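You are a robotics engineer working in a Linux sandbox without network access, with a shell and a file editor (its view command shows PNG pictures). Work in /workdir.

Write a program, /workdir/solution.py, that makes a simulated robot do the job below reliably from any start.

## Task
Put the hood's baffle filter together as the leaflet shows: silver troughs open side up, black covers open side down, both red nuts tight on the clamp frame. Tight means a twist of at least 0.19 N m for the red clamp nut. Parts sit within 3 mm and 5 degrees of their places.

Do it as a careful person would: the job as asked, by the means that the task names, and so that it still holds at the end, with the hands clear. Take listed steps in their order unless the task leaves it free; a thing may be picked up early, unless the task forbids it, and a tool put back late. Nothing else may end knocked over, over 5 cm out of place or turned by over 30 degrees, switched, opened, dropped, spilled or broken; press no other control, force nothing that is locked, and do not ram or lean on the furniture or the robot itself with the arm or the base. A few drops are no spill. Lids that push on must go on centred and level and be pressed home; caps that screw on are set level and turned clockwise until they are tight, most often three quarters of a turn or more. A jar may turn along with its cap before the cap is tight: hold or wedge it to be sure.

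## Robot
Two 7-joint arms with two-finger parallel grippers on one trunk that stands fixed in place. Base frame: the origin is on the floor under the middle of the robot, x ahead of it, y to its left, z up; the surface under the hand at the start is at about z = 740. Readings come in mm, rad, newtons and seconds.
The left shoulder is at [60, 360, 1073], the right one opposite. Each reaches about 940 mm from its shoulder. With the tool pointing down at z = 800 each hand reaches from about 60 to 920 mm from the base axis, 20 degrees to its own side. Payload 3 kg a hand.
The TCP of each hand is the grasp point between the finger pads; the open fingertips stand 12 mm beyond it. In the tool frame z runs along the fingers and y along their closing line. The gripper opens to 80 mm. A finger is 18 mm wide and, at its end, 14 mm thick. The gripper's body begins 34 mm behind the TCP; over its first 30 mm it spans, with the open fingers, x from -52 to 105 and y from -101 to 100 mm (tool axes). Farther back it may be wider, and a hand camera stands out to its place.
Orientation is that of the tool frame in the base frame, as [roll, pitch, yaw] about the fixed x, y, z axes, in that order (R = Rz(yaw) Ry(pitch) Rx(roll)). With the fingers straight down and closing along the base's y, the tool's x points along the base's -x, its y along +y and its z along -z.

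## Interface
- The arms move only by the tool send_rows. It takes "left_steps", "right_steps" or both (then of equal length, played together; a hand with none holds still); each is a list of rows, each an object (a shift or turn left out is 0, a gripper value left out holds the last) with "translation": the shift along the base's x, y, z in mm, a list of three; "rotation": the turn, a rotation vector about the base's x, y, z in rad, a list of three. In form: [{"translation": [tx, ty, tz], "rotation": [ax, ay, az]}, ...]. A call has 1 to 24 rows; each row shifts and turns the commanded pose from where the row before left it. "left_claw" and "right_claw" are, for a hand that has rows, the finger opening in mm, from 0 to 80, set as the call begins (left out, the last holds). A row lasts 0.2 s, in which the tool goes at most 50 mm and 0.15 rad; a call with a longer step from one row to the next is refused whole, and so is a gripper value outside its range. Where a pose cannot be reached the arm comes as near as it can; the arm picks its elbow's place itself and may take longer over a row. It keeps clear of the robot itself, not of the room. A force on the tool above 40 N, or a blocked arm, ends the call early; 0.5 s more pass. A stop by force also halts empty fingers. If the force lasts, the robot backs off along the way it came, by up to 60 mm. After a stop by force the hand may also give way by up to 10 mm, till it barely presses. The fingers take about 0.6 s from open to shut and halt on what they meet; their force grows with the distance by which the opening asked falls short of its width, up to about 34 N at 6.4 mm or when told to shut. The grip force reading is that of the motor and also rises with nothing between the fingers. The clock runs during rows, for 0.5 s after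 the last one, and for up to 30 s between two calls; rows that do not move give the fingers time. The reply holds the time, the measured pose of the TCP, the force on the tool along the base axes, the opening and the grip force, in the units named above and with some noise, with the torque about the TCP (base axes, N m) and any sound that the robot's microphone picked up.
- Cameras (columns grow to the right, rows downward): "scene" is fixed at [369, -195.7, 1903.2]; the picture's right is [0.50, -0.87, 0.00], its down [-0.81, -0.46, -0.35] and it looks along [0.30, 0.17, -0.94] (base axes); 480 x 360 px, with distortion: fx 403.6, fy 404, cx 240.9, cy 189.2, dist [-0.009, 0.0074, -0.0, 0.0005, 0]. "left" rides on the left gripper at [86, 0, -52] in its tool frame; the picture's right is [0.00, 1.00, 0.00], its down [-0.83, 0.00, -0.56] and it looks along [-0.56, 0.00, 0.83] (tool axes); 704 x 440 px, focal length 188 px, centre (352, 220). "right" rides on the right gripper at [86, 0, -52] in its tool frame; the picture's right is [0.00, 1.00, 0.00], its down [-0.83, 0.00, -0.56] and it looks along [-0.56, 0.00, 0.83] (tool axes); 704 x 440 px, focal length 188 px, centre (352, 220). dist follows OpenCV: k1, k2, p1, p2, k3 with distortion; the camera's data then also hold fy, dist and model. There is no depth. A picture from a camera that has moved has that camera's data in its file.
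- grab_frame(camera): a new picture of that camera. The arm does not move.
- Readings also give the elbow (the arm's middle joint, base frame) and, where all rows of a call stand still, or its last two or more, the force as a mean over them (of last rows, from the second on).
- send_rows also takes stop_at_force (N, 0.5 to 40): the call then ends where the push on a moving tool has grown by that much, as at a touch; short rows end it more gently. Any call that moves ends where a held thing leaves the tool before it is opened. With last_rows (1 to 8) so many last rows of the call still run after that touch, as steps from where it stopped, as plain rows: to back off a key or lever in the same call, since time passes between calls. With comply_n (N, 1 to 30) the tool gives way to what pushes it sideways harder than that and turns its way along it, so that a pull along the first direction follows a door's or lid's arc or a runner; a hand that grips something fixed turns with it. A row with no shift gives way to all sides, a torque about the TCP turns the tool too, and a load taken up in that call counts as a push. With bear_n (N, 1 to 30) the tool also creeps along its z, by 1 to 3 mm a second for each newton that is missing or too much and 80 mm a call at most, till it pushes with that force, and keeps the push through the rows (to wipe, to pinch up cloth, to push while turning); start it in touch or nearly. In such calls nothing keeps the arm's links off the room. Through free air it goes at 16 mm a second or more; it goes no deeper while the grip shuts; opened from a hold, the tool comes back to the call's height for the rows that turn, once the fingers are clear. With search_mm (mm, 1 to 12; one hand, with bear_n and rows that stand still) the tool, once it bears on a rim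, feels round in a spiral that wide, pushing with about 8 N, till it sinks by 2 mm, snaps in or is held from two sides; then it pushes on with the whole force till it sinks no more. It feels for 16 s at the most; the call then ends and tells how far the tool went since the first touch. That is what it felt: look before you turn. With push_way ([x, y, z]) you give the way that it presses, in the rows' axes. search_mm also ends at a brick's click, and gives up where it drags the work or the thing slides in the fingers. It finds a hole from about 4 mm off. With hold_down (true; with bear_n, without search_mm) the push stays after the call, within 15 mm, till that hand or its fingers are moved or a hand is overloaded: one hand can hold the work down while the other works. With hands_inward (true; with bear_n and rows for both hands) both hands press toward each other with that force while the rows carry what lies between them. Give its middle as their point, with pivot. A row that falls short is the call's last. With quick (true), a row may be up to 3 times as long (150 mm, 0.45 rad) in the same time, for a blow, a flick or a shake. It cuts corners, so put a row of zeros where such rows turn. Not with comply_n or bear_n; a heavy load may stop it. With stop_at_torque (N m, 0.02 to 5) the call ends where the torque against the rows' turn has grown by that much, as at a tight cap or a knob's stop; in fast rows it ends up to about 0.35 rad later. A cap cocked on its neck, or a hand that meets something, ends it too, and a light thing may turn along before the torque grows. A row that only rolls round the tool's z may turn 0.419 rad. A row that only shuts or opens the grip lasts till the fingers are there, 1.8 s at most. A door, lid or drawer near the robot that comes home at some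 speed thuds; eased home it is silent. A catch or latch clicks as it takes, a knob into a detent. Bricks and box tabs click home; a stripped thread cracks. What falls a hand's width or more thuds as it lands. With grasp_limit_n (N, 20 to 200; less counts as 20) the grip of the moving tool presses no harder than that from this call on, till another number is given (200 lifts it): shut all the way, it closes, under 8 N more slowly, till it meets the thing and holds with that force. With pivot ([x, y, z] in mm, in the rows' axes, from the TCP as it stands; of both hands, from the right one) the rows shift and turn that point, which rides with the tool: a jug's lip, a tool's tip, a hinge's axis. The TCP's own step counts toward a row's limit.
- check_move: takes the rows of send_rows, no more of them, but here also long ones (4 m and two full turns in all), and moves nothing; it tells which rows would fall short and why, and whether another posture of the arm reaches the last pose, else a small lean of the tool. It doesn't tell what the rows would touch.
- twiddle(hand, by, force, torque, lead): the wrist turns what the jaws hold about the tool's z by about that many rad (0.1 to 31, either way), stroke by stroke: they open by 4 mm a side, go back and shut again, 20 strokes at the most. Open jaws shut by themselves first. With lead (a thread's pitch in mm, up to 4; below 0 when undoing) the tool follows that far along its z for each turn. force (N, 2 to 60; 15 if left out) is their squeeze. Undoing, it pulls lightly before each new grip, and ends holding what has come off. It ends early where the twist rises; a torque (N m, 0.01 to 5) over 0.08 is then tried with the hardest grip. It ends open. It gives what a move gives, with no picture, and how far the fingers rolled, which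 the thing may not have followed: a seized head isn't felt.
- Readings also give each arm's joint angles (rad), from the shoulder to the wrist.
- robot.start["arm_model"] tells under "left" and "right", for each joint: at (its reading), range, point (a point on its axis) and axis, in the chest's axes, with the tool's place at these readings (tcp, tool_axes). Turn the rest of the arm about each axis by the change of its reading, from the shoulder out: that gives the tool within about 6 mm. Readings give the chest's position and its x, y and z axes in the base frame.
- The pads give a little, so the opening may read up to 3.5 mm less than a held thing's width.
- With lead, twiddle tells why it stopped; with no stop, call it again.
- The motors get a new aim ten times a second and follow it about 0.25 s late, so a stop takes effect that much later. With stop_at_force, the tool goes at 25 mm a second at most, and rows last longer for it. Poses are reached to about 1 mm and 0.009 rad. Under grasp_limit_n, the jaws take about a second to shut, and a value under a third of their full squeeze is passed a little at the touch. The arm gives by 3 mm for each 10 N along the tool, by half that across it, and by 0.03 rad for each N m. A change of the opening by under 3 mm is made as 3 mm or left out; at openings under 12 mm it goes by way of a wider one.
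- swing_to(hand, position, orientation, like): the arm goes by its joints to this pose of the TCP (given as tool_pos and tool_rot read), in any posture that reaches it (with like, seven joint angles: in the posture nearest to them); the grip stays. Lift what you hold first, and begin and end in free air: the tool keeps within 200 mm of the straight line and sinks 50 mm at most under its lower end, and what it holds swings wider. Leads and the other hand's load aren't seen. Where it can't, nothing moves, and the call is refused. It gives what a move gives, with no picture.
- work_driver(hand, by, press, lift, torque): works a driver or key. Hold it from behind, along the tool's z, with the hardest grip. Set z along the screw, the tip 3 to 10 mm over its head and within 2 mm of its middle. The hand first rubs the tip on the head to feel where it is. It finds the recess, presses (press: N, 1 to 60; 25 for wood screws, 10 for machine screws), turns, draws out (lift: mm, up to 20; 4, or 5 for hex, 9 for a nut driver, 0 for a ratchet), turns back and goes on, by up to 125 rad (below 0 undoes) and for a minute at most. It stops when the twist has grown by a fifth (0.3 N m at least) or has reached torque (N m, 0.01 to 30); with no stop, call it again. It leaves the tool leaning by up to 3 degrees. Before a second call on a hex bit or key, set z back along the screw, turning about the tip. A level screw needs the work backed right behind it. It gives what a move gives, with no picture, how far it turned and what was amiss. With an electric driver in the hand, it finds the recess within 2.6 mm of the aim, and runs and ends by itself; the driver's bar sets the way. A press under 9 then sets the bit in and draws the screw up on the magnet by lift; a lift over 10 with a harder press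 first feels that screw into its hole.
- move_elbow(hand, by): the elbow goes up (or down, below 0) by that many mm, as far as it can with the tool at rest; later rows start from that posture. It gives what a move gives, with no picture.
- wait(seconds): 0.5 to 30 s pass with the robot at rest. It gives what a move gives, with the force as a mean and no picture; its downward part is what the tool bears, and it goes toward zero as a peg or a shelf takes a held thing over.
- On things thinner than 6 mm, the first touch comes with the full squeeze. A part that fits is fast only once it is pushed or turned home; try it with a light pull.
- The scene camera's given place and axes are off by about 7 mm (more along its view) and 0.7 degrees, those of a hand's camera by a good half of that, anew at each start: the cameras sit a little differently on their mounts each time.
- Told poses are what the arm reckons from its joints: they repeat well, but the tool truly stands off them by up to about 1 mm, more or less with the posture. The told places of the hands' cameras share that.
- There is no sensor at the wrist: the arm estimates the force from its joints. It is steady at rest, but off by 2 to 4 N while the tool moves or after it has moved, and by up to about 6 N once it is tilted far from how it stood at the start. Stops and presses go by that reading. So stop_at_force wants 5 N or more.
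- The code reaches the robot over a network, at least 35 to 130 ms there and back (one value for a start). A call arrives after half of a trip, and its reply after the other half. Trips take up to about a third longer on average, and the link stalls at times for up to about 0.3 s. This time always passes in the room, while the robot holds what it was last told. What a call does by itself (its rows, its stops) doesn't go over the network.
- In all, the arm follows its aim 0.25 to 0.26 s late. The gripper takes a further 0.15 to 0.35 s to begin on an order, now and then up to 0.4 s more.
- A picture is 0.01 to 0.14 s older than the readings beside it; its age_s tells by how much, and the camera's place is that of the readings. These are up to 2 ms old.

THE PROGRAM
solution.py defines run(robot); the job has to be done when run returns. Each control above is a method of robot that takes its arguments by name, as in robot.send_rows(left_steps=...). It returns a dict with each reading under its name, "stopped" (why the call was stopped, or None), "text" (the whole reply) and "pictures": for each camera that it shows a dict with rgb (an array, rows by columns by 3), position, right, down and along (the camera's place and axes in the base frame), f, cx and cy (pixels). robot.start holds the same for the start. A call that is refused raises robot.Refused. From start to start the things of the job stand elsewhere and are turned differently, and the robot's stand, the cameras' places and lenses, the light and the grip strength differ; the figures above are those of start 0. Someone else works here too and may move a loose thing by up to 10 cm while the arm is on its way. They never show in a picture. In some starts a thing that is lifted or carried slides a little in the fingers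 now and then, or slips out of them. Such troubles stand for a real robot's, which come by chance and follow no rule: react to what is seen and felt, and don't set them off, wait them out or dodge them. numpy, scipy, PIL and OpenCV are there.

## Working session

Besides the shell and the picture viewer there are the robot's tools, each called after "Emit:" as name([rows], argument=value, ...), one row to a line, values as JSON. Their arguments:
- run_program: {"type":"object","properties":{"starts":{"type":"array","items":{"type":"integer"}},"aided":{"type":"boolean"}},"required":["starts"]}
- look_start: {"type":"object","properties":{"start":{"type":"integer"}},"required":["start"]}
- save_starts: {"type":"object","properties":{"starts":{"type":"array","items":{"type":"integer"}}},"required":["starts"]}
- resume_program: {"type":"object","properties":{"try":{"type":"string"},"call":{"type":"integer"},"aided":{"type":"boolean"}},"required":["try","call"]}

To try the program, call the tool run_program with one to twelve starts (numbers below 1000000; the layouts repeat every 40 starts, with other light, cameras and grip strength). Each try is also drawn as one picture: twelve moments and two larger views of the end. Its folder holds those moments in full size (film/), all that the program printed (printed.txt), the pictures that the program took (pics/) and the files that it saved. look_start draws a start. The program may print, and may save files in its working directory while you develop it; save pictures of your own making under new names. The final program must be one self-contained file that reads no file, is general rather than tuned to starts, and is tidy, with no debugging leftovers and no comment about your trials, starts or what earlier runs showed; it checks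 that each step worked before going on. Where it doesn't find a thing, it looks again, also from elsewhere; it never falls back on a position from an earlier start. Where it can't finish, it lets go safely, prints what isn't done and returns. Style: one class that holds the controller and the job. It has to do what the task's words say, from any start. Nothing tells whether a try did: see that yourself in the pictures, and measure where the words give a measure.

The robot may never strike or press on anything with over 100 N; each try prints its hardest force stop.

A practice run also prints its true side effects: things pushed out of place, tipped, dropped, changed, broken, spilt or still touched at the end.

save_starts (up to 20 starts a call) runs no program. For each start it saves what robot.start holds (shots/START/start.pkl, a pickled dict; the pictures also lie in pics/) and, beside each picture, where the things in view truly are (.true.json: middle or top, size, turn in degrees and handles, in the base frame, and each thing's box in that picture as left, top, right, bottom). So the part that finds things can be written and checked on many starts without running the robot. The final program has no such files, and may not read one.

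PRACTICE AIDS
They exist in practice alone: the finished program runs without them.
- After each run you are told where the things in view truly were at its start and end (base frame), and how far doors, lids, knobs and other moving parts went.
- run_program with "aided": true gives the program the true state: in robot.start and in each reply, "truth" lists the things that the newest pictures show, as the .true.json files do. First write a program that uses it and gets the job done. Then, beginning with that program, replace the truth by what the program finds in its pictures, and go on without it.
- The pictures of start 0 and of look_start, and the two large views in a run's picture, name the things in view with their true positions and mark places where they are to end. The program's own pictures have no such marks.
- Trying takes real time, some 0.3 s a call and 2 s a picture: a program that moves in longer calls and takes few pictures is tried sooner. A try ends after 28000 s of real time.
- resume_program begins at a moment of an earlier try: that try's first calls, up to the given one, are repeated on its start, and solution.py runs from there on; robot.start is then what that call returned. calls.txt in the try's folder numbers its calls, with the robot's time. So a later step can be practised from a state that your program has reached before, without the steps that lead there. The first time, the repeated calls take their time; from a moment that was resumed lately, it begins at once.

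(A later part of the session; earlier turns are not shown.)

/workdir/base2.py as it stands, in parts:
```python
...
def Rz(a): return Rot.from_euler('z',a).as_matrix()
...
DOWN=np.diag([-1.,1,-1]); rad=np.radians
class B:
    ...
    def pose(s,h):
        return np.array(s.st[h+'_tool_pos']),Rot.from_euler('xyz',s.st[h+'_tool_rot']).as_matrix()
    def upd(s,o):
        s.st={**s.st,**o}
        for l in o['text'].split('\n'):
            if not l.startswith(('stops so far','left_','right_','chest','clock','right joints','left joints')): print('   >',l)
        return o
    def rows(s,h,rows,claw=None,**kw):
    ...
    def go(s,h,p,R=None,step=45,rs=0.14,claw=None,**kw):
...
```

```bash
cd /workdir; cat runs/017_start0/printed.txt | cut -c1-200
```

```text
right go [650. -50. 850.] err [-0.1 -0.3  0. ] [-1.  4.  2.] F [0.3, 0.2, -0.4] 80.0 0.1 t 2.0
0 [ 0. -0. -0.] [ 0.  0. -0.] -> [-0.1 -0.3  0. ] [-1.  4.  2.] [0.297, 0.649, 0.208, 1.74, -0.18, 0.775, -0.108]
x [ 0.3 -0.  -0. ] [ 0.  0. -0.] -> [ 0.1 -0.1  0.3] [-0.  3. -0.] [0.297, 0.648, 0.208, 1.74, -0.18, 0.773, -0.106]
x [ 0.6 -0.  -0. ] [ 0.  0. -0.] -> [ 0.1 -0.1  0.4] [-0.  3. -0.] [0.297, 0.648, 0.208, 1.74, -0.18, 0.773, -0.106]
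x [ 0.9 -0.  -0. ] [ 0.  0. -0.] -> [ 1.5 -0.7  0.3] [-0.  3. -0.] [0.295, 0.651, 0.208, 1.735, -0.18, 0.777, -0.108]
x [ 1.2 -0.  -0. ] [ 0.  0. -0.] -> [ 1.4 -0.6  0.4] [-0.  3. -0.] [0.295, 0.651, 0.208, 1.735, -0.18, 0.777, -0.108]
x [ 1.5 -0.  -0. ] [ 0.  0. -0.] -> [ 1.4 -0.6  0.4] [-0.  3. -0.] [0.295, 0.651, 0.208, 1.735, -0.18, 0.777, -0.108]
x [ 1.8 -0.  -0. ] [ 0.  0. -0.] -> [ 1.4 -0.6  0.4] [-0.  3. -0.] [0.295, 0.651, 0.208, 1.735, -0.18, 0.777, -0.108]
x [ 2.1 -0.  -0. ] [ 0.  0. -0.] -> [2.5 0.  0.2] [-0.  3. -0.] [0.297, 0.654, 0.208, 1.73, -0.18, 0.778, -0.108]
x [ 2.4 -0.  -0. ] [ 0.  0. -0.] -> [2.5 0.  0.3] [-0.  3. -0.] [0.297, 0.653, 0.208, 1.731, -0.18, 0.778, -0.108]
x [ 2.1 -0.  -0. ] [ 0.  0. -0.] -> [2.5 0.  0.3] [-0.  3. -0.] [0.297, 0.654, 0.208, 1.731, -0.18, 0.778, -0.108]
x [ 1.8 -0.  -0. ] [ 0.  0. -0.] -> [2.5 0.  0.3] [-0.  3. -0.] [0.297, 0.654, 0.208, 1.731, -0.18, 0.778, -0.108]
x [ 1.5 -0.  -0. ] [ 0.  0. -0.] -> [ 1.4 -0.5  0.6] [-2.  1. -0.] [0.295, 0.651, 0.208, 1.735, -0.18, 0.775, -0.108]
x [ 1.2 -0.  -0. ] [ 0.  0. -0.] -> [ 1.3 -0.5  0.5] [-0.  3. -0.] [0.295, 0.651, 0.208, 1.735, -0.18, 0.777, -0.108]
x [ 0.9 -0.  -0. ] [ 0.  0. -0.] -> [ 1.3 -0.5  0.5] [-0.  3. -0.] [0.295, 0.651, 0.208, 1.735, -0.18, 0.777, -0.108]
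x [ 0.6 -0.  -0. ] [ 0.  0. -0.] -> [ 1.3 -0.5  0.5] [-0.  3. -0.] [0.295, 0.651, 0.208, 1.735, -0.18, 0.777, -0.108]
x [ 0.3 -0.  -0. ] [ 0.  0. -0.] -> [ 0.  -0.1  0.3] [-2.  1. -0.] [0.297, 0.648, 0.208, 1.74, -0.18, 0.773, -0.106]
x [ 0. -0. -0.] [ 0.  0. -0.] -> [ 0.1 -0.1  0.2] [-0.  3. -0.] [0.297, 0.648, 0.208, 1.74, -0.18, 0.773, -0.106]
yaw [ 0. -0. -0.] [0. 0. 3.] -> [ 0.1 -0.1  0.2] [-0.  3. -0.] [0.297, 0.648, 0.208, 1.74, -0.18, 0.773, -0.106]
yaw [ 0. -0. -0.] [0. 0. 6.] -> [0.  0.  0.3] [-2.  1.  9.] [0.295, 0.648, 0.209, 1.74, -0.182, 0.775, -0.115]
yaw [ 0. -0. -0.] [0. 0. 9.] -> [ 0.1 -0.1  0.2] [-0.  3.  9.] [0.295, 0.649, 0.209, 1.74, -0.18, 0.775, -0.115]
yaw [ 0. -0. -0.] [ 0.  0. 12.] -> [ 0.1 -0.1  0.3] [-0.  3.  9.] [0.295, 0.649, 0.209, 1.74, -0.18, 0.775, -0.115]
yaw [ 0. -0. -0.] [ 0.  0. 15.] -> [ 0.1 -0.1  0.3] [-1.  2. 18.] [0.293, 0.649, 0.211, 1.74, -0.182, 0.775, -0.122]
yaw [ 0. -0. -0.] [ 0.  0. 18.] -> [ 0.1 -0.1  0.2] [-0.  3. 18.] [0.293, 0.649, 0.211, 1.74, -0.182, 0.775, -0.122]
yaw [ 0. -0. -0.] [ 0.  0. 21.] -> [ 0.1 -0.1  0.3] [-0.  3. 18.] [0.293, 0.649, 0.211, 1.74, -0.182, 0.775, -0.122]
yaw [ 0. -0. -0.] [ 0.  0. 24.] -> [ 0.1 -0.1  0.3] [-1.  2. 27.] [0.291, 0.649, 0.213, 1.74, -0.183, 0.775, -0.131]
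yaw [ 0. -0. -0.] [ 0.  0. 21.] -> [ 0.1 -0.1  0.2] [-0.  3. 27.] [0.291, 0.649, 0.213, 1.74, -0.183, 0.775, -0.131]
yaw [ 0. -0. -0.] [ 0.  0. 18.] -> [ 0.1 -0.1  0.3] [-0.  3. 18.] [0.293, 0.649, 0.211, 1.74, -0.182, 0.775, -0.122]
yaw [ 0. -0. -0.] [ 0.  0. 15.] -> [ 0.1 -0.1  0.3] [-2.  1. 18.] [0.293, 0.649, 0.211, 1.74, -0.182, 0.775, -0.122]
yaw [ 0. -0. -0.] [ 0.  0. 12.] -> [ 0.1 -0.1  0.3] [-0.  3. 18.] [0.293, 0.649, 0.211, 1.74, -0.182, 0.775, -0.122]
yaw [ 0. -0. -0.] [0. 0. 9.] -> [ 0.1 -0.1  0.3] [-0.  3.  9.] [0.295, 0.649, 0.209, 1.74, -0.18, 0.773, -0.115]
yaw [ 0. -0. -0.] [0. 0. 6.] -> [ 0.1 -0.1  0.3] [-2.  1.  9.] [0.295, 0.648, 0.209, 1.74, -0.18, 0.773, -0.115]
yaw [ 0. -0. -0.] [0. 0. 3.] -> [ 0.1 -0.2  0.2] [-0.  3. -0.] [0.297, 0.648, 0.208, 1.74, -0.178, 0.773, -0.106]
yaw [ 0. -0. -0.] [ 0.  0. -0.] -> [ 0.1 -0.1  0.3] [-1.  2. -0.] [0.297, 0.648, 0.208, 1.74, -0.18, 0.773, -0.106]
x+z [ 0.3 -0.  -0. ] [ 0.  0. -0.] -> [0.1 0.  0. ] [-1.  2. -0.] [0.297, 0.649, 0.208, 1.74, -0.18, 0.773, -0.106]
x+z [ 0.6 -0.  -0. ] [ 0.  0. -0.] -> [ 1.  -0.6  0.9] [-1.  2. -0.] [0.297, 0.649, 0.208, 1.738, -0.178, 0.775, -0.108]
x+z [ 0.9 -0.  -0. ] [ 0.  0. -0.] -> [ 1.  -0.5  0.6] [-1.  2. -0.] [0.297, 0.649, 0.208, 1.738, -0.178, 0.775, -0.108]
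x+z [ 1.2 -0.  -0. ] [ 0.  0. -0.] -> [ 1.1 -0.3  0.1] [-0.  3. -0.] [0.297, 0.651, 0.208, 1.737, -0.18, 0.775, -0.108]
x+z [ 1.5 -0.  -0. ] [ 0.  0. -0.] -> [ 1.4 -0.2  0. ] [-1.  2. -0.] [0.297, 0.653, 0.208, 1.733, -0.18, 0.777, -0.108]
x+z [ 1.2 -0.  -0. ] [ 0.  0. -0.] -> [ 1.8 -0.8  1. ] [-1.  2. -0.] [0.295, 0.651, 0.208, 1.735, -0.178, 0.777, -0.11]
x+z [ 0.9 -0.  -0. ] [ 0.  0. -0.] -> [1.2 0.  0.3] [-1.  2. -0.] [0.297, 0.651, 0.208, 1.735, -0.18, 0.777, -0.108]
x+z [ 0.6 -0.  -0. ] [ 0.  0. -0.] -> [ 0.3 -0.2  0.3] [-1.  2. -0.] [0.297, 0.648, 0.208, 1.74, -0.178, 0.773, -0.108]
x+z [ 0.3 -0.  -0. ] [ 0.  0. -0.] -> [ 0.4 -0.2  0.4] [-0.  3. -0.] [0.297, 0.649, 0.208, 1.738, -0.178, 0.775, -0.108]
x+z [ 0. -0. -0.] [ 0.  0. -0.] -> [ 0.5 -0.2  0.3] [-1.  2. -0.] [0.297, 0.649, 0.208, 1.738, -0.178, 0.775, -0.108]
yaw+ [ 0. -0. -0.] [0. 0. 3.] -> [ 0.4 -0.1  0.6] [-2.  1.  4.] [0.297, 0.648, 0.209, 1.74, -0.18, 0.775, -0.112]
yaw+ [ 0. -0. -0.] [0. 0. 6.] -> [0.5 0.  0.4] [-2.  1.  6.] [0.297, 0.649, 0.209, 1.738, -0.18, 0.773, -0.113]
yaw+ [ 0. -0. -0.] [0. 0. 9.] -> [0.3 0.3 0.3] [-2.  1. 12.] [0.297, 0.649, 0.209, 1.738, -0.182, 0.773, -0.117]
yaw+ [ 0. -0. -0.] [ 0.  0. 12.] -> [0.5 0.1 0.4] [-2.  1. 12.] [0.295, 0.649, 0.209, 1.738, -0.182, 0.773, -0.119]
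yaw+ [ 0. -0. -0.] [ 0.  0. 15.] -> [0.5 0.1 0.6] [-2.  1. 14.] [0.295, 0.649, 0.209, 1.738, -0.182, 0.773, -0.12]
yaw+ [ 0. -0. -0.] [ 0.  0. 12.] -> [ 0.1 -0.6  0.3] [-2.  1. 14.] [0.295, 0.648, 0.209, 1.742, -0.182, 0.773, -0.119]
yaw+ [ 0. -0. -0.] [0. 0. 9.] -> [ 0.1 -0.3  0.6] [-1. -1. 11.] [0.297, 0.648, 0.208, 1.742, -0.182, 0.771, -0.115]
yaw+ [ 0. -0. -0.] [0. 0. 6.] -> [ 0.1 -0.4  0.4] [-3.  0.  4.] [0.298, 0.648, 0.206, 1.742, -0.182, 0.771, -0.11]
yaw+ [ 0. -0. -0.] [0. 0. 3.] -> [-0.1 -0.1  0.5] [-3.  0.  6.] [0.298, 0.648, 0.208, 1.742, -0.182, 0.771, -0.11]
yaw+ [ 0. -0. -0.] [ 0.  0. -0.] -> [ 0.  -0.2  0.6] [-1. -1. -1.] [0.298, 0.646, 0.206, 1.742, -0.18, 0.771, -0.105]
x+ [ 0.3 -0.  -0. ] [ 0.  0. -0.] -> [ 0.5 -0.3  0.6] [-1. -1. -0.] [0.298, 0.648, 0.206, 1.74, -0.18, 0.771, -0.106]
x+ [ 0.6 -0.  -0. ] [ 0.  0. -0.] -> [ 0.6 -0.2  0.7] [-1. -1. -0.] [0.298, 0.648, 0.206, 1.74, -0.18, 0.773, -0.106]
x+ [ 0.9 -0.  -0. ] [ 0.  0. -0.] -> [ 0.9 -0.3  0.7] [-1. -1. -0.] [0.298, 0.649, 0.206, 1.738, -0.18, 0.773, -0.106]
x+ [ 1.2 -0.  -0. ] [ 0.  0. -0.] -> [ 1.1 -0.4  0.5] [-1. -1. -0.] [0.298, 0.649, 0.206, 1.738, -0.18, 0.773, -0.106]
x+ [ 1.5 -0.  -0. ] [ 0.  0. -0.] -> [ 1.3 -0.3  0.4] [-1. -1. -0.] [0.298, 0.649, 0.206, 1.737, -0.18, 0.773, -0.106]
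```

```bash
cd /workdir; cat base2.py > solution.py; cat >> solution.py <<'EOF'
def run(robot):
    b=B(robot); h='right'; Z=np.array([0,0,1.]); O=np.zeros(3); X=np.array([1.,0,0])
    rng=np.random.default_rng(1)
    def show(tag):
        p1,R1=b.pose(h); a,A=b.aim[h]
        return f"{tag} {(p1-a).round(1)} {(Rot.from_matrix(R1@A.T).as_rotvec()*1000).round()}"
    for k,(x,y,yaw) in enumerate([(680,0,0),(620,-100,-1.3),(700,40,1.2)]):
        R=Rz(yaw)@DOWN; p=np.array([x,y,850.]); b.go(h,p,R)
        for up,tw in [(5,.04),(10,.08),(16,.14)]:
            for i in range(4):
                d=rng.normal(0,1,3)*[1,1,0]; r=rng.normal(0,.006,3)
                b.rows(h,[(d+Z*(up+(8 if i or up>5 else 0)),r+Z*tw),(-Z*up,-Z*tw)]); s=show('settle%d'%up)
                b.rows(h,[(-8*Z,O)],stop_at_force=8); print(s,show('  down'))
EOF
```

```text
(no output)
```

Emit:
run_program(starts=[0], aided=true)

```text
start 0: the program ran to its end; ended at 84 s after 75 calls; force stops 0; side effects: none; picture: runs/018_start0/film.png
truly, at the start (base frame, mm): filter frame middle [686.0, 39.0, 760.0], turned 84.0 degrees; silver trough middle [508.0, 270.0, 747.0], turned 36.0 degrees; silver trough middle [485.0, 55.0, 747.0], turned 36.0 degrees; silver trough middle [660.0, 270.0, 747.0], turned 22.0 degrees; silver trough middle [790.0, 275.0, 747.0], turned 1.0 degrees; black cover middle [753.0, 438.0, 747.0], turned -87.0 degrees; black cover middle [777.0, 518.0, 747.0], turned 78.0 degrees; black cover middle [438.0, -274.0, 747.0], turned 150.0 degrees; clamp frame middle [734.0, -244.0, 756.0], turned -90.0 degrees; red clamp nut middle [541.0, -271.0, 747.0], turned -146.0 degrees; red clamp nut middle [715.0, -474.0, 747.0], turned 133.0 degrees
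truly, at the end (base frame, mm): filter frame middle [686.0, 39.0, 760.0], turned 84.0 degrees; silver trough middle [508.0, 270.0, 747.0], turned 36.0 degrees; silver trough middle [485.0, 55.0, 747.0], turned 36.0 degrees; silver trough middle [660.0, 270.0, 747.0], turned 22.0 degrees; silver trough middle [790.0, 275.0, 747.0], turned 1.0 degrees; black cover middle [753.0, 438.0, 747.0], turned -87.0 degrees; black cover middle [777.0, 518.0, 747.0], turned 78.0 degrees; black cover middle [438.0, -274.0, 747.0], turned 150.0 degrees; clamp frame middle [734.0, -244.0, 756.0], turned -90.0 degrees; red clamp nut middle [541.0, -271.0, 747.0], turned -146.0 degrees; red clamp nut middle [715.0, -474.0, 747.0], turned 133.0 degrees; baffle filter leaflet middle [950.0, 36.0, 873.0], turned -90.0 degrees
.  -0.2  0.6] [-1. -3. -0.]   down [ 0.2 -0.8  0.2] [-1. -4. -0.]
settle10 [ 0.4 -0.4  0.4] [-3.  3.  4.]   down [ 0.3 -0.1  0.7] [-3.  3.  6.]
settle10 [ 0.7 -0.3  0.4] [-1. -0.  2.]   down [0.3 0.  0.4] [-1. -0.  3.]
settle16 [ 0.5 -0.7  0.8] [-1.  0.  0.]   down [ 0.5 -0.5  0.9] [-1.  0.  1.]
settle16 [ 0.4 -0.5  0.7] [ 4. -3.  2.]   down [ 0.8 -0.2  0.2] [ 4. -1.  2.]
settle16 [ 0.4 -0.3  0.9] [-2.  1.  3.]   down [ 0.5 -0.1  0.7] [-2.  1.  5.]
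settle16 [ 0.  -0.   0.8] [ 1. -0. -3.]   down [0.3 0.2 0.8] [-1. -0. -3.]
right go [ 620. -100.  850.] err [ 0.2 -0.1  1.1] [5. 1. 1.] F [-0.5, 1.6, -0.7] 80.0 0.1 t 29.8
settle5 [ 0.1 -0.4  0.3] [ 1. -2. -2.]   down [-0.1  0.2  0.4] [0. 0. 0.]
settle5 [0.  0.3 0.6] [4. 2. 5.]   down [-0.1  0.1  0.7] [3. 4. 5.]
settle5 [-0.2 -0.5  0.8] [ 4. -2.  1.]   down [-0.5 -0.6  0.2] [ 4. -1.  1.]
settle5 [0.2 0.5 1.3] [ 2. -2.  5.]   down [0.1 0.3 0.4] [ 2. -2.  5.]
settle10 [0.3 0.2 1.1] [ 0. -0.  2.]   down [-0.1  0.1  0.6] [ 0. -0.  4.]
settle10 [-0.7  0.2  0.7] [ 2. -1.  4.]   down [-0.8 -0.   0.2] [ 2. -1.  4.]
settle10 [0.3 0.2 0.7] [ 2. -2. -1.]   down [-0.   0.1  0.6] [1. 0. 1.]
settle10 [0.4 0.2 0.7] [-1.  3.  2.]   down [ 0.3 -0.1  0.3] [-1.  3.  2.]
settle16 [ 0.4 -0.2  0.6] [ 2. -2.  1.]   down [ 0.4 -0.5  0.4] [ 2. -1.  1.]
settle16 [ 0.3 -0.   1.7] [-2.  1.  2.]   down [ 0.2 -0.1  0.5] [-2.  1.  2.]
settle16 [-0.5  0.   1.2] [ 6. -1.  1.]   down [-0.6  0.   0.8] [5. 1. 3.]
settle16 [0.3 0.3 1.4] [-1. -5.  4.]   down [0.2 0.2 0.7] [-4. -3.  6.]
right go [700.  40. 850.] err [0.3 0.4 0.3] [0. 0. 1.] F [-1.3, -0.4, -0.6] 80.0 0.0 t 58.9
settle5 [-0.1  0.5 -0.1] [1. 3. 3.]   down [ 0.1  0.8 -0. ] [1. 1. 3.]
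settle5 [0.3 0.7 0.2] [-0. -2. -2.]   down [ 0.3  0.3 -0.8] [-1. -2. -0.]
settle5 [0.2 1.1 0.6] [5. 0. 3.]   down [ 0.3  0.4 -0.2] [5. 0. 4.]
settle5 [0.7 1.4 0.8] [ 0. -1.  4.]   down [ 0.2  0.4 -0.4] [-0. -0.  4.]
settle10 [0.6 0.5 0.3] [-1. -2.  1.]   down [0.2 0.  0.1] [-1.  0.  1.]
settle10 [ 0.7  0.1 -0.3] [ 3. -1. -2.]   down [ 0.1  0.6 -0.5] [ 3.  1. -0.]
settle10 [-0.2  1.2 -0.2] [-1. -1. -2.]   down [0.  0.8 0.3] [-3. -0. -0.]
settle10 [0.4 0.6 0.8] [-3. -2.  1.]   down [ 0.   0.5 -0.7] [-4.  0.  2.]
settle16 [0.5 1.1 0.6] [ 2.  3. -2.]   down [ 0.2  0.8 -0.1] [ 2.  3. -1.]
settle16 [0.6 0.2 0.3] [ 5.  1. -2.]   down [ 0.5  0.2 -0.3] [ 5.  1. -1.]
settle16 [-0.1  0.4 -0.3] [ 1.  2. -2.]   down [-0.2  0.7 -0. ] [ 1.  2. -0.]
settle16 [0.3 1.3 0.8] [-0. -3.  3.]   down [-0.   0.9 -0. ] [-1. -2.  3.]
```

```bash
cd /workdir; cat runs/018_start0/printed.txt | cut -c1-200
```

```text
right go [680.   0. 850.] err [ 0.2 -0.2 -0.1] [1. 2. 2.] F [-1.0, 0.3, 1.1] 80.0 0.1 t 2.4
settle5 [-0.1 -0.9  0.7] [ 4.  1. -1.]   down [ 0.7 -0.6 -0.5] [4. 1. 1.]
settle5 [0.6 0.1 0.2] [ 2. -1.  3.]   down [ 0.5 -0.   0.6] [ 2. -1.  3.]
settle5 [ 0.6 -0.5  0.7] [ 1. -2.  1.]   down [ 0.8 -0.3  0.7] [ 1. -3.  2.]
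settle5 [ 0.7 -0.4  0.5] [-2. -5.  2.]   down [ 0.2 -0.3  0.1] [-2. -5.  2.]
settle10 [0.1 0.  0.4] [-2. -1.  4.]   down [ 0.5 -0.4  0.7] [-2. -1.  4.]
settle10 [ 0.  -0.2  0.6] [-1. -3. -0.]   down [ 0.2 -0.8  0.2] [-1. -4. -0.]
settle10 [ 0.4 -0.4  0.4] [-3.  3.  4.]   down [ 0.3 -0.1  0.7] [-3.  3.  6.]
settle10 [ 0.7 -0.3  0.4] [-1. -0.  2.]   down [0.3 0.  0.4] [-1. -0.  3.]
settle16 [ 0.5 -0.7  0.8] [-1.  0.  0.]   down [ 0.5 -0.5  0.9] [-1.  0.  1.]
settle16 [ 0.4 -0.5  0.7] [ 4. -3.  2.]   down [ 0.8 -0.2  0.2] [ 4. -1.  2.]
settle16 [ 0.4 -0.3  0.9] [-2.  1.  3.]   down [ 0.5 -0.1  0.7] [-2.  1.  5.]
settle16 [ 0.  -0.   0.8] [ 1. -0. -3.]   down [0.3 0.2 0.8] [-1. -0. -3.]
right go [ 620. -100.  850.] err [ 0.2 -0.1  1.1] [5. 1. 1.] F [-0.5, 1.6, -0.7] 80.0 0.1 t 29.8
settle5 [ 0.1 -0.4  0.3] [ 1. -2. -2.]   down [-0.1  0.2  0.4] [0. 0. 0.]
settle5 [0.  0.3 0.6] [4. 2. 5.]   down [-0.1  0.1  0.7] [3. 4. 5.]
settle5 [-0.2 -0.5  0.8] [ 4. -2.  1.]   down [-0.5 -0.6  0.2] [ 4. -1.  1.]
settle5 [0.2 0.5 1.3] [ 2. -2.  5.]   down [0.1 0.3 0.4] [ 2. -2.  5.]
settle10 [0.3 0.2 1.1] [ 0. -0.  2.]   down [-0.1  0.1  0.6] [ 0. -0.  4.]
settle10 [-0.7  0.2  0.7] [ 2. -1.  4.]   down [-0.8 -0.   0.2] [ 2. -1.  4.]
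settle10 [0.3 0.2 0.7] [ 2. -2. -1.]   down [-0.   0.1  0.6] [1. 0. 1.]
settle10 [0.4 0.2 0.7] [-1.  3.  2.]   down [ 0.3 -0.1  0.3] [-1.  3.  2.]
settle16 [ 0.4 -0.2  0.6] [ 2. -2.  1.]   down [ 0.4 -0.5  0.4] [ 2. -1.  1.]
settle16 [ 0.3 -0.   1.7] [-2.  1.  2.]   down [ 0.2 -0.1  0.5] [-2.  1.  2.]
settle16 [-0.5  0.   1.2] [ 6. -1.  1.]   down [-0.6  0.   0.8] [5. 1. 3.]
settle16 [0.3 0.3 1.4] [-1. -5.  4.]   down [0.2 0.2 0.7] [-4. -3.  6.]
right go [700.  40. 850.] err [0.3 0.4 0.3] [0. 0. 1.] F [-1.3, -0.4, -0.6] 80.0 0.0 t 58.9
settle5 [-0.1  0.5 -0.1] [1. 3. 3.]   down [ 0.1  0.8 -0. ] [1. 1. 3.]
settle5 [0.3 0.7 0.2] [-0. -2. -2.]   down [ 0.3  0.3 -0.8] [-1. -2. -0.]
settle5 [0.2 1.1 0.6] [5. 0. 3.]   down [ 0.3  0.4 -0.2] [5. 0. 4.]
settle5 [0.7 1.4 0.8] [ 0. -1.  4.]   down [ 0.2  0.4 -0.4] [-0. -0.  4.]
settle10 [0.6 0.5 0.3] [-1. -2.  1.]   down [0.2 0.  0.1] [-1.  0.  1.]
settle10 [ 0.7  0.1 -0.3] [ 3. -1. -2.]   down [ 0.1  0.6 -0.5] [ 3.  1. -0.]
settle10 [-0.2  1.2 -0.2] [-1. -1. -2.]   down [0.  0.8 0.3] [-3. -0. -0.]
settle10 [0.4 0.6 0.8] [-3. -2.  1.]   down [ 0.   0.5 -0.7] [-4.  0.  2.]
settle16 [0.5 1.1 0.6] [ 2.  3. -2.]   down [ 0.2  0.8 -0.1] [ 2.  3. -1.]
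settle16 [0.6 0.2 0.3] [ 5.  1. -2.]   down [ 0.5  0.2 -0.3] [ 5.  1. -1.]
settle16 [-0.1  0.4 -0.3] [ 1.  2. -2.]   down [-0.2  0.7 -0. ] [ 1.  2. -0.]
settle16 [0.3 1.3 0.8] [-0. -3.  3.]   down [-0.   0.9 -0. ] [-1. -2.  3.]
```

```bash
cd /workdir; cat base2.py > solution.py; cat >> solution.py <<'EOF'
def run(robot):
    b=B(robot); SH={'left':np.array([60,360.]),'right':np.array([60,-360.])}; S={'left':1,'right':-1}
    seen={}
    def shot(h,n):
        b.shot(h,n)
        for t in b.st.get('truth',[]): seen[(t['name'],round(t['centre'][0]/20),round(t['centre'][1]/20))]=t
    def both(T,claw):
        n=1;D={}
        for h,(p,R) in T.items():
            p0,R0=b.aim[h]; D[h]=(np.array(p)-p0,Rot.from_matrix(R@R0.T).as_rotvec()); n=max(n,np.linalg.norm(D[h][0])/45,np.linalg.norm(D[h][1])/.14)
            b.aim[h]=(np.array(p,float),R)
        n=int(np.ceil(n)); a={}
        for h,(d,r) in D.items(): a[h+'_steps']=[{'translation':(d/n).tolist(),'rotation':(r/n).tolist()}]*n; a[h+'_claw']=claw
        b.upd(robot.send_rows(**a))
    for k,(x,y,yaw) in enumerate([(430,290,0),(700,340,-70),(680,230,70)]):
        both({h:([x,s*y,1040],Rz(rad(s*yaw))@DOWN) for h,s in S.items()},20)
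        for h in S: shot(h,'s%s%d'%(h[0],k))
    park={h:([450,s*360,1000],DOWN) for h,s in S.items()}
    both(park,20)
    T=list(seen.values()); pickle.dump(T,open('truth.pkl','wb'))
    def near(h,c):
        d=np.array(c[:2])-SH[h]; r=np.linalg.norm(d); return SH[h]+d*min(1,740/r),np.arctan2(d[1],d[0])
    F=[t for t in T if t['name']=='filter frame'][0]
    for h in S:
        c,az=near(h,F['centre'])
        for k,dy in enumerate((-80,0,80)):
            b.go(h,[*c,860],Rz(az+rad(dy))@DOWN); shot(h,'f%s%d'%(h[0],k))
        for name in (['silver trough','black cover'] if h=='left' else ['clamp frame','red clamp nut']):
            t=min([t for t in T if t['name']==name],key=lambda t:np.linalg.norm(np.array(t['centre'][:2])-[600,S[h]*250]))
            c,az=near(h,t['centre']); yaw=rad(t['yaw']+(0 if 'clamp' in name else 90)); yaw=az+(yaw-az+np.pi/2)%np.pi-np.pi/2
            if abs(c[1])>400 or c[1]*S[h]<-50: continue
            b.go(h,[*c,860],Rz(yaw)@DOWN,claw=50); shot(h,'p'+name.split()[-1]+'0')
            b.go(h,[*c,800]); shot(h,'p'+name.split()[-1]+'1'); b.go(h,[*c,860])
        b.go(h,*park[h])
EOF
```

```text
(no output)
```

Emit:
run_program(starts=[2,3,5,15,19,23,24,26,30,31,35,38], aided=true)

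```text
start 2: the program ran to its end; ended at 50 s after 34 calls; force stops 0; side effects: none; picture: runs/019_start2/film.png
truly, at the start (base frame, mm): filter frame middle [549.0, 77.0, 760.0], turned 6.0 degrees; silver trough middle [549.0, 368.0, 747.0], turned -153.0 degrees; silver trough middle [779.0, 349.0, 747.0], turned 19.0 degrees; silver trough middle [756.0, 98.0, 747.0], turned 5.0 degrees; silver trough middle [899.0, 344.0, 747.0], turned 0.0 degrees; black cover middle [717.0, 624.0, 747.0], turned 68.0 degrees; black cover middle [704.0, 496.0, 747.0], turned -93.0 degrees; black cover middle [500.0, -120.0, 747.0], turned -78.0 degrees; clamp frame middle [784.0, -194.0, 756.0], turned -90.0 degrees; red clamp nut middle [640.0, -446.0, 747.0], turned -84.0 degrees; red clamp nut middle [730.0, -410.0, 747.0], turned -66.0 degrees
truly, at the end (base frame, mm): filter frame middle [549.0, 77.0, 760.0], turned 6.0 degrees; silver trough middle [549.0, 368.0, 747.0], turned -153.0 degrees; silver trough middle [779.0, 349.0, 747.0], turned 19.0 degrees; silver trough middle [756.0, 98.0, 747.0], turned 5.0 degrees; silver trough middle [899.0, 344.0, 747.0], turned 0.0 degrees; black cover middle [717.0, 624.0, 747.0], turned 68.0 degrees; black cover middle [704.0, 496.0, 747.0], turned -93.0 degrees; black cover middle [500.0, -120.0, 747.0], turned -78.0 degrees; clamp frame middle [784.0, -194.0, 756.0], turned -90.0 degrees; red clamp nut middle [640.0, -446.0, 747.0], turned -84.0 degrees; red clamp nut middle [730.0, -410.0, 747.0], turned -66.0 degrees; green power board middle [359.0, -621.0, 753.0], turned -94.0 degrees; clear cover middle [544.0, -686.0, 770.0], turned -90.0 degrees; cover rest middle [544.0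, -686.0, 750.0], turned -90.0 degrees; steel thumb nut middle [374.0, -716.0, 747.0], turned -90.0 degrees
left go [549.  77. 860.] err [0.3 0.  0.2] [-1. -1. -6.] F [0.5, -2.2, 1.0] 19.6 0.1 t 17.1
left go [549.  77. 860.] err [0.1 0.  0. ] [-3. -2. -1.] F [-0.1, -0.3, 1.0] 19.6 0.0 t 20.1
left go [549.  77. 860.] err [0.2 0.2 0.3] [-3.  0. -2.] F [0.0, -1.0, 0.4] 19.6 0.0 t 23.2
left go [549. 368. 860.] err [ 0.3 -0.1 -0.5] [-3.  4. -3.] F [-0.7, -0.3, 1.5] 49.3 0.1 t 26.9
left go [549. 368. 800.] err [ 0.   0.4 -0.4] [-3.  5. -2.] F [0.4, -1.4, 0.8] 49.3 0.0 t 28.2
left go [549. 368. 860.] err [0.1 0.  0. ] [-3.  3. -2.] F [-0.2, -1.0, 1.2] 49.3 0.1 t 29.6
left go [ 450.  360. 1000.] err [ 0.4 -0.1 -0.2] [ 4. -0. -2.] F [0.7, -1.3, 1.0] 49.3 0.1 t 32.0
right go [549.  77. 860.] err [-0.5  0.1 -0.2] [-6.  2.  0.] F [0.2, -0.2, 0.0] 19.9 0.1 t 35.0
right go [549.  77. 860.] err [0.1 0.  1. ] [-5. -0. -2.] F [0.0, -0.9, 0.2] 19.9 0.0 t 38.0
right go [549.  77. 860.] err [0.  0.1 0.8] [-1. -5.  3.] F [-0.2, -0.9, 1.1] 19.9 0.1 t 40.9
right go [ 781.3 -194.6  860. ] err [-0.8 -0.4  0.8] [-0.  4.  3.] F [1.0, 0.1, 0.0] 50.0 0.1 t 43.6
right go [ 781.3 -194.6  800. ] err [ 0.1 -0.2  0.2] [-0.  4.  5.] F [1.5, -1.6, 0.7] 50.0 0.1 t 44.9
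right go [ 781.3 -194.6  860. ] err [-0.4  0.   1.1] [2. 0. 4.] F [0.4, -1.5, -0.6] 50.0 0.0 t 46.3
right go [ 450. -360. 1000.] err [ 0.   1.2 -0.1] [-1. -0.  4.] F [1.2, -0.8, 0.7] 50.0 0.0 t 49.5

start 3: the program ran to its end; ended at 50 s after 39 calls; force stops 0; side effects: none; picture: runs/019_start3/film.png
truly, at the start (base frame, mm): filter frame middle [754.0, 149.0, 760.0], turned -169.0 degrees; silver trough middle [488.0, 293.0, 747.0], turned -85.0 degrees; silver trough middle [498.0, 74.0, 747.0], turned 33.0 degrees; silver trough middle [741.0, 372.0, 747.0], turned -38.0 degrees; silver trough middle [935.0, 470.0, 747.0], turned -72.0 degrees; black cover middle [469.0, 491.0, 747.0], turned 85.0 degrees; black cover middle [687.0, 573.0, 747.0], turned -78.0 degrees; black cover middle [510.0, -204.0, 747.0], turned -84.0 degrees; clamp frame middle [768.0, -129.0, 756.0], turned -90.0 degrees; red clamp nut middle [497.0, -115.0, 747.0], turned 126.0 degrees; red clamp nut middle [608.0, -317.0, 747.0], turned -114.0 degrees
truly, at the end (base frame, mm): filter frame middle [754.0, 149.0, 760.0], turned -169.0 degrees; silver trough middle [488.0, 293.0, 747.0], turned -85.0 degrees; silver trough middle [498.0, 74.0, 747.0], turned 33.0 degrees; silver trough middle [741.0, 372.0, 747.0], turned -38.0 degrees; silver trough middle [935.0, 470.0, 747.0], turned -72.0 degrees; black cover middle [469.0, 491.0, 747.0], turned 85.0 degrees; black cover middle [687.0, 573.0, 747.0], turned -78.0 degrees; black cover middle [510.0, -204.0, 747.0], turned -84.0 degrees; clamp frame middle [768.0, -129.0, 756.0], turned -90.0 degrees; red clamp nut middle [497.0, -115.0, 747.0], turned 126.0 degrees; red clamp nut middle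 [608.0, -317.0, 747.0], turned -114.0 degrees; green power board middle [359.0, -571.0, 753.0], turned -94.0 degrees; clear cover middle [544.0, -636.0, 770.0], turned -90.0 degrees; cover rest middle [544.0, -636.0, 750.0], turned -90.0 degrees; steel thumb nut middle [374.0, -666.0, 747.0], turned -90.0 degrees
left go [754. 149. 860.] err [-0.3 -0.1  0.7] [3. 8. 2.] F [0.0, 0.9, 0.9] 20.3 0.1 t 16.4
left go [754. 149. 860.] err [0.3 0.8 1.2] [-2.  0.  6.] F [-0.1, 1.6, 0.1] 20.3 0.0 t 19.2
left go [754. 149. 860.] err [0.2 0.6 1.2] [-3. -5. -2.] F [0.3, -0.1, 1.9] 20.3 0.0 t 22.1
left go [488. 293. 860.] err [0.1 0.5 1.4] [-1. -3. -2.] F [0.2, 0.2, 1.5] 50.2 0.0 t 24.5
left go [488. 293. 800.] err [0.  0.6 1. ] [-0. -2.  0.] F [0.6, 0.1, 2.5] 50.2 0.0 t 25.7
left go [488. 293. 860.] err [-0.3  0.8  1.4] [-0. -2. -2.] F [-0.4, -0.9, 1.0] 50.2 0.0 t 27.1
left go [ 450.  360. 1000.] err [-0.2  1.   1. ] [-2. -2.  4.] F [0.4, -1.7, 0.8] 50.2 0.1 t 28.7
right go [656.7  77.6 860. ] err [-0.2 -0.1  0.2] [-3. -0. -1.] F [1.2, -0.9, -1.1] 20.3 0.0 t 31.8
right go [656.7  77.6 860. ] err [ 0.9 -0.6  0.2] [-3.  1.  1.] F [2.4, -0.5, 0.1] 20.3 0.0 t 34.6
right go [656.7  77.6 860. ] err [-0.  -0.2  0. ] [ 3. -0. -0.] F [-0.1, -1.4, 1.1] 20.3 0.1 t 37.5
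right go [ 763.5 -130.5  860. ] err [0.3 0.2 0.2] [ 2.  2. -0.] F [0.8, -1.0, -0.3] 50.2 0.2 t 40.4
right go [ 763.5 -130.5  800. ] err [-0.   0.1  0.1] [ 2.  2. -0.] F [2.0, -2.6, 1.6] 50.2 0.0 t 41.6
right go [ 763.5 -130.5  860. ] err [-0.4  0.4  0.5] [ 2.  2. -0.] F [0.8, -0.9, -0.4] 50.2 0.1 t 42.8
right go [ 608. -317.  860.] err [-0.5 -0.2  0.4] [ 1. -2. -1.] F [0.5, -0.2, -1.4] 50.2 0.0 t 44.8
right go [ 608. -317.  800.] err [0.1 0.2 0.9] [-1. -1. -0.] F [1.2, -2.0, 1.9] 50.2 0.1 t 46.0
right go [ 608. -317.  860.] err [-0.4 -0.1  0.2] [-1. -1. -1.] F [1.5, -2.9, -1.8] 50.2 0.0 t 47.2
right go [ 450. -360. 1000.] err [ 0.3 -0.1  0.7] [ 2. -1. -4.] F [3.8, -1.7, -0.4] 50.2 0.2 t 49.8

start 5: the program ran to its end; ended at 62 s after 44 calls; force stops 0; side effects: none; picture: runs/019_start5/film.png
truly, at the start (base frame, mm): filter frame middle [632.0, -70.0, 760.0], turned -12.0 degrees; silver trough middle [529.0, 136.0, 747.0], turned -89.0 degrees; silver trough middle [681.0, 156.0, 747.0], turned -12.0 degrees; silver trough middle [783.0, 181.0, 747.0], turned 4.0 degrees; silver trough middle [864.0, 107.0, 747.0], turned 14.0 degrees; black cover middle [646.0, 311.0, 747.0], turned -105.0 degrees; black cover middle [762.0, 445.0, 747.0], turned -92.0 degrees; black cover middle [648.0, -575.0, 747.0], turned -71.0 degrees; clamp frame middle [787.0, -367.0, 756.0], turned -83.0 degrees; red clamp nut middle [432.0, -154.0, 747.0], turned 49.0 degrees; red clamp nut middle [577.0, -319.0, 747.0], turned -106.0 degrees
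truly, at the end (base frame, mm): filter frame middle [632.0, -70.0, 760.0], turned -12.0 degrees; silver trough middle [529.0, 136.0, 747.0], turned -89.0 degrees; silver trough middle [681.0, 156.0, 747.0], turned -12.0 degrees; silver trough middle [783.0, 181.0, 747.0], turned 4.0 degrees; silver trough middle [864.0, 107.0, 747.0], turned 14.0 degrees; black cover middle [646.0, 311.0, 747.0], turned -105.0 degrees; black cover middle [762.0, 445.0, 747.0], turned -92.0 degrees; black cover middle [648.0, -575.0, 747.0], turned -71.0 degrees; clamp frame middle [787.0, -367.0, 756.0], turned -83.0 degrees; red clamp nut middle [432.0, -154.0, 747.0], turned 49.0 degrees; red clamp nut middle [577.0, -319.0, 747.0], turned -106.0 degrees
 [681. 156. 860.] err [-0.4  0.8  0.1] [ 3. -4.  6.] F [0.1, -0.1, -0.6] 49.3 0.1 t 28.8
left go [646. 311. 860.] err [ 0.   0.3 -0.3] [ 2. -6.  3.] F [-0.9, -1.4, 0.8] 49.3 0.1 t 31.7
left go [646. 311. 800.] err [-0.3  0.8 -0.2] [ 3. -1.  2.] F [0.2, -0.9, 2.0] 49.3 0.0 t 32.9
left go [646. 311. 860.] err [-0.7  0.3  0.1] [ 3. -1.  2.] F [0.0, -0.9, -2.2] 49.3 0.1 t 34.2
   > the left forearm leant on something, up to 34 N
   > stopped in row 7 (left hand): the arm was blocked; the commanded pose is now the measured one
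left go [ 450.  360. 1000.] err [ 5.3 -1.9 -4.3] [  6. -12. -11.] F [1.3, -1.2, 0.2] 49.3 0.2 t 36.2
   > the left forearm leant on something, up to 11 N
right go [632. -70. 860.] err [-0.5  0.8  1. ] [ 8.  1. -5.] F [-0.2, -0.2, -0.8] 19.9 0.2 t 39.5
   > the left forearm leant on something, up to 10 N
right go [632. -70. 860.] err [0.  0.7 0.5] [-0.  4.  2.] F [0.4, 0.6, 0.3] 19.9 0.1 t 42.3
   > the left forearm leant on something, up to 10 N
right go [632. -70. 860.] err [-0.1  0.4  0.8] [-5.  0.  0.] F [0.7, -0.2, 0.1] 19.9 0.1 t 45.2
   > right hand out of reach, approached as far as the arm can: row 18 (row 18: joint 7 at its end (1 is at the shoulder); short by 9.0 mm and 0.07 rad)
   > the left forearm leant on something, up to 27 N
right go [ 787. -367.  860.] err [-29.2  52.6   0.3] [   6.   -7. -531.] F [0.3, -0.7, 0.2] 50.0 0.0 t 49.9
   > the left forearm leant on something, up to 4 N
right go [ 787. -367.  800.] err [-29.3  54.   -0.6] [   6.   -5. -532.] F [0.5, -0.4, 1.5] 50.0 0.0 t 51.8
   > the left forearm leant on something, up to 5 N
right go [ 787. -367.  860.] err [-29.1  54.6   0.2] [   6.   -7. -532.] F [-0.1, 0.7, 0.2] 50.0 0.1 t 53.2
   > right hand out of reach, approached as far as the arm can: row 1 (row 1: joint 7 at its end (1 is at the shoulder); short by 11.0 mm and 0.14 rad)
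   > the left forearm leant on something, up to 7 N
right go [ 577. -319.  860.] err [180.5   5.4  -0.2] [ -12.   -7. 3012.] F [0.0, -0.2, 0.3] 50.0 0.1 t 54.7
   > the left forearm leant on something, up to 4 N
right go [ 577. -319.  800.] err [1.811e+02 7.000e+00 1.000e-01] [ -12.   -7. 3011.] F [0.7, 0.1, 1.6] 50.0 0.0 t 56.7
right go [ 577. -319.  860.] err [ 1.808e+02  6.800e+00 -1.000e-01] [ -12.   -7. 3011.] F [0.3, -0.4, 0.0] 50.0 0.0 t 58.1
   > the left forearm leant on something, up to 5 N
right go [ 450. -360. 1000.] err [1.813e+02 5.500e+00 1.000e-01] [-6.000e+00  3.000e+00  3.015e+03] F [0.8, 0.3, 0.5] 50.0 0.0 t 61.6

start 15: the program ran to its end; ended at 45 s after 34 calls; force stops 0; side effects: none; picture: runs/019_start15/film.png
truly, at the start (base frame, mm): filter frame middle [760.0, 170.0, 760.0], turned 3.0 degrees; silver trough middle [504.0, 215.0, 747.0], turned 37.0 degrees; silver trough middle [693.0, 402.0, 747.0], turned 7.0 degrees; silver trough middle [779.0, 384.0, 747.0], turned 2.0 degrees; silver trough middle [846.0, 371.0, 747.0], turned -1.0 degrees; black cover middle [837.0, 506.0, 747.0], turned -89.0 degrees; black cover middle [762.0, 642.0, 747.0], turned -56.0 degrees; black cover middle [516.0, -258.0, 747.0], turned -127.0 degrees; clamp frame middle [755.0, -137.0, 756.0], turned -96.0 degrees; red clamp nut middle [776.0, 28.0, 747.0], turned 104.0 degrees; red clamp nut middle [820.0, -402.0, 747.0], turned -26.0 degrees
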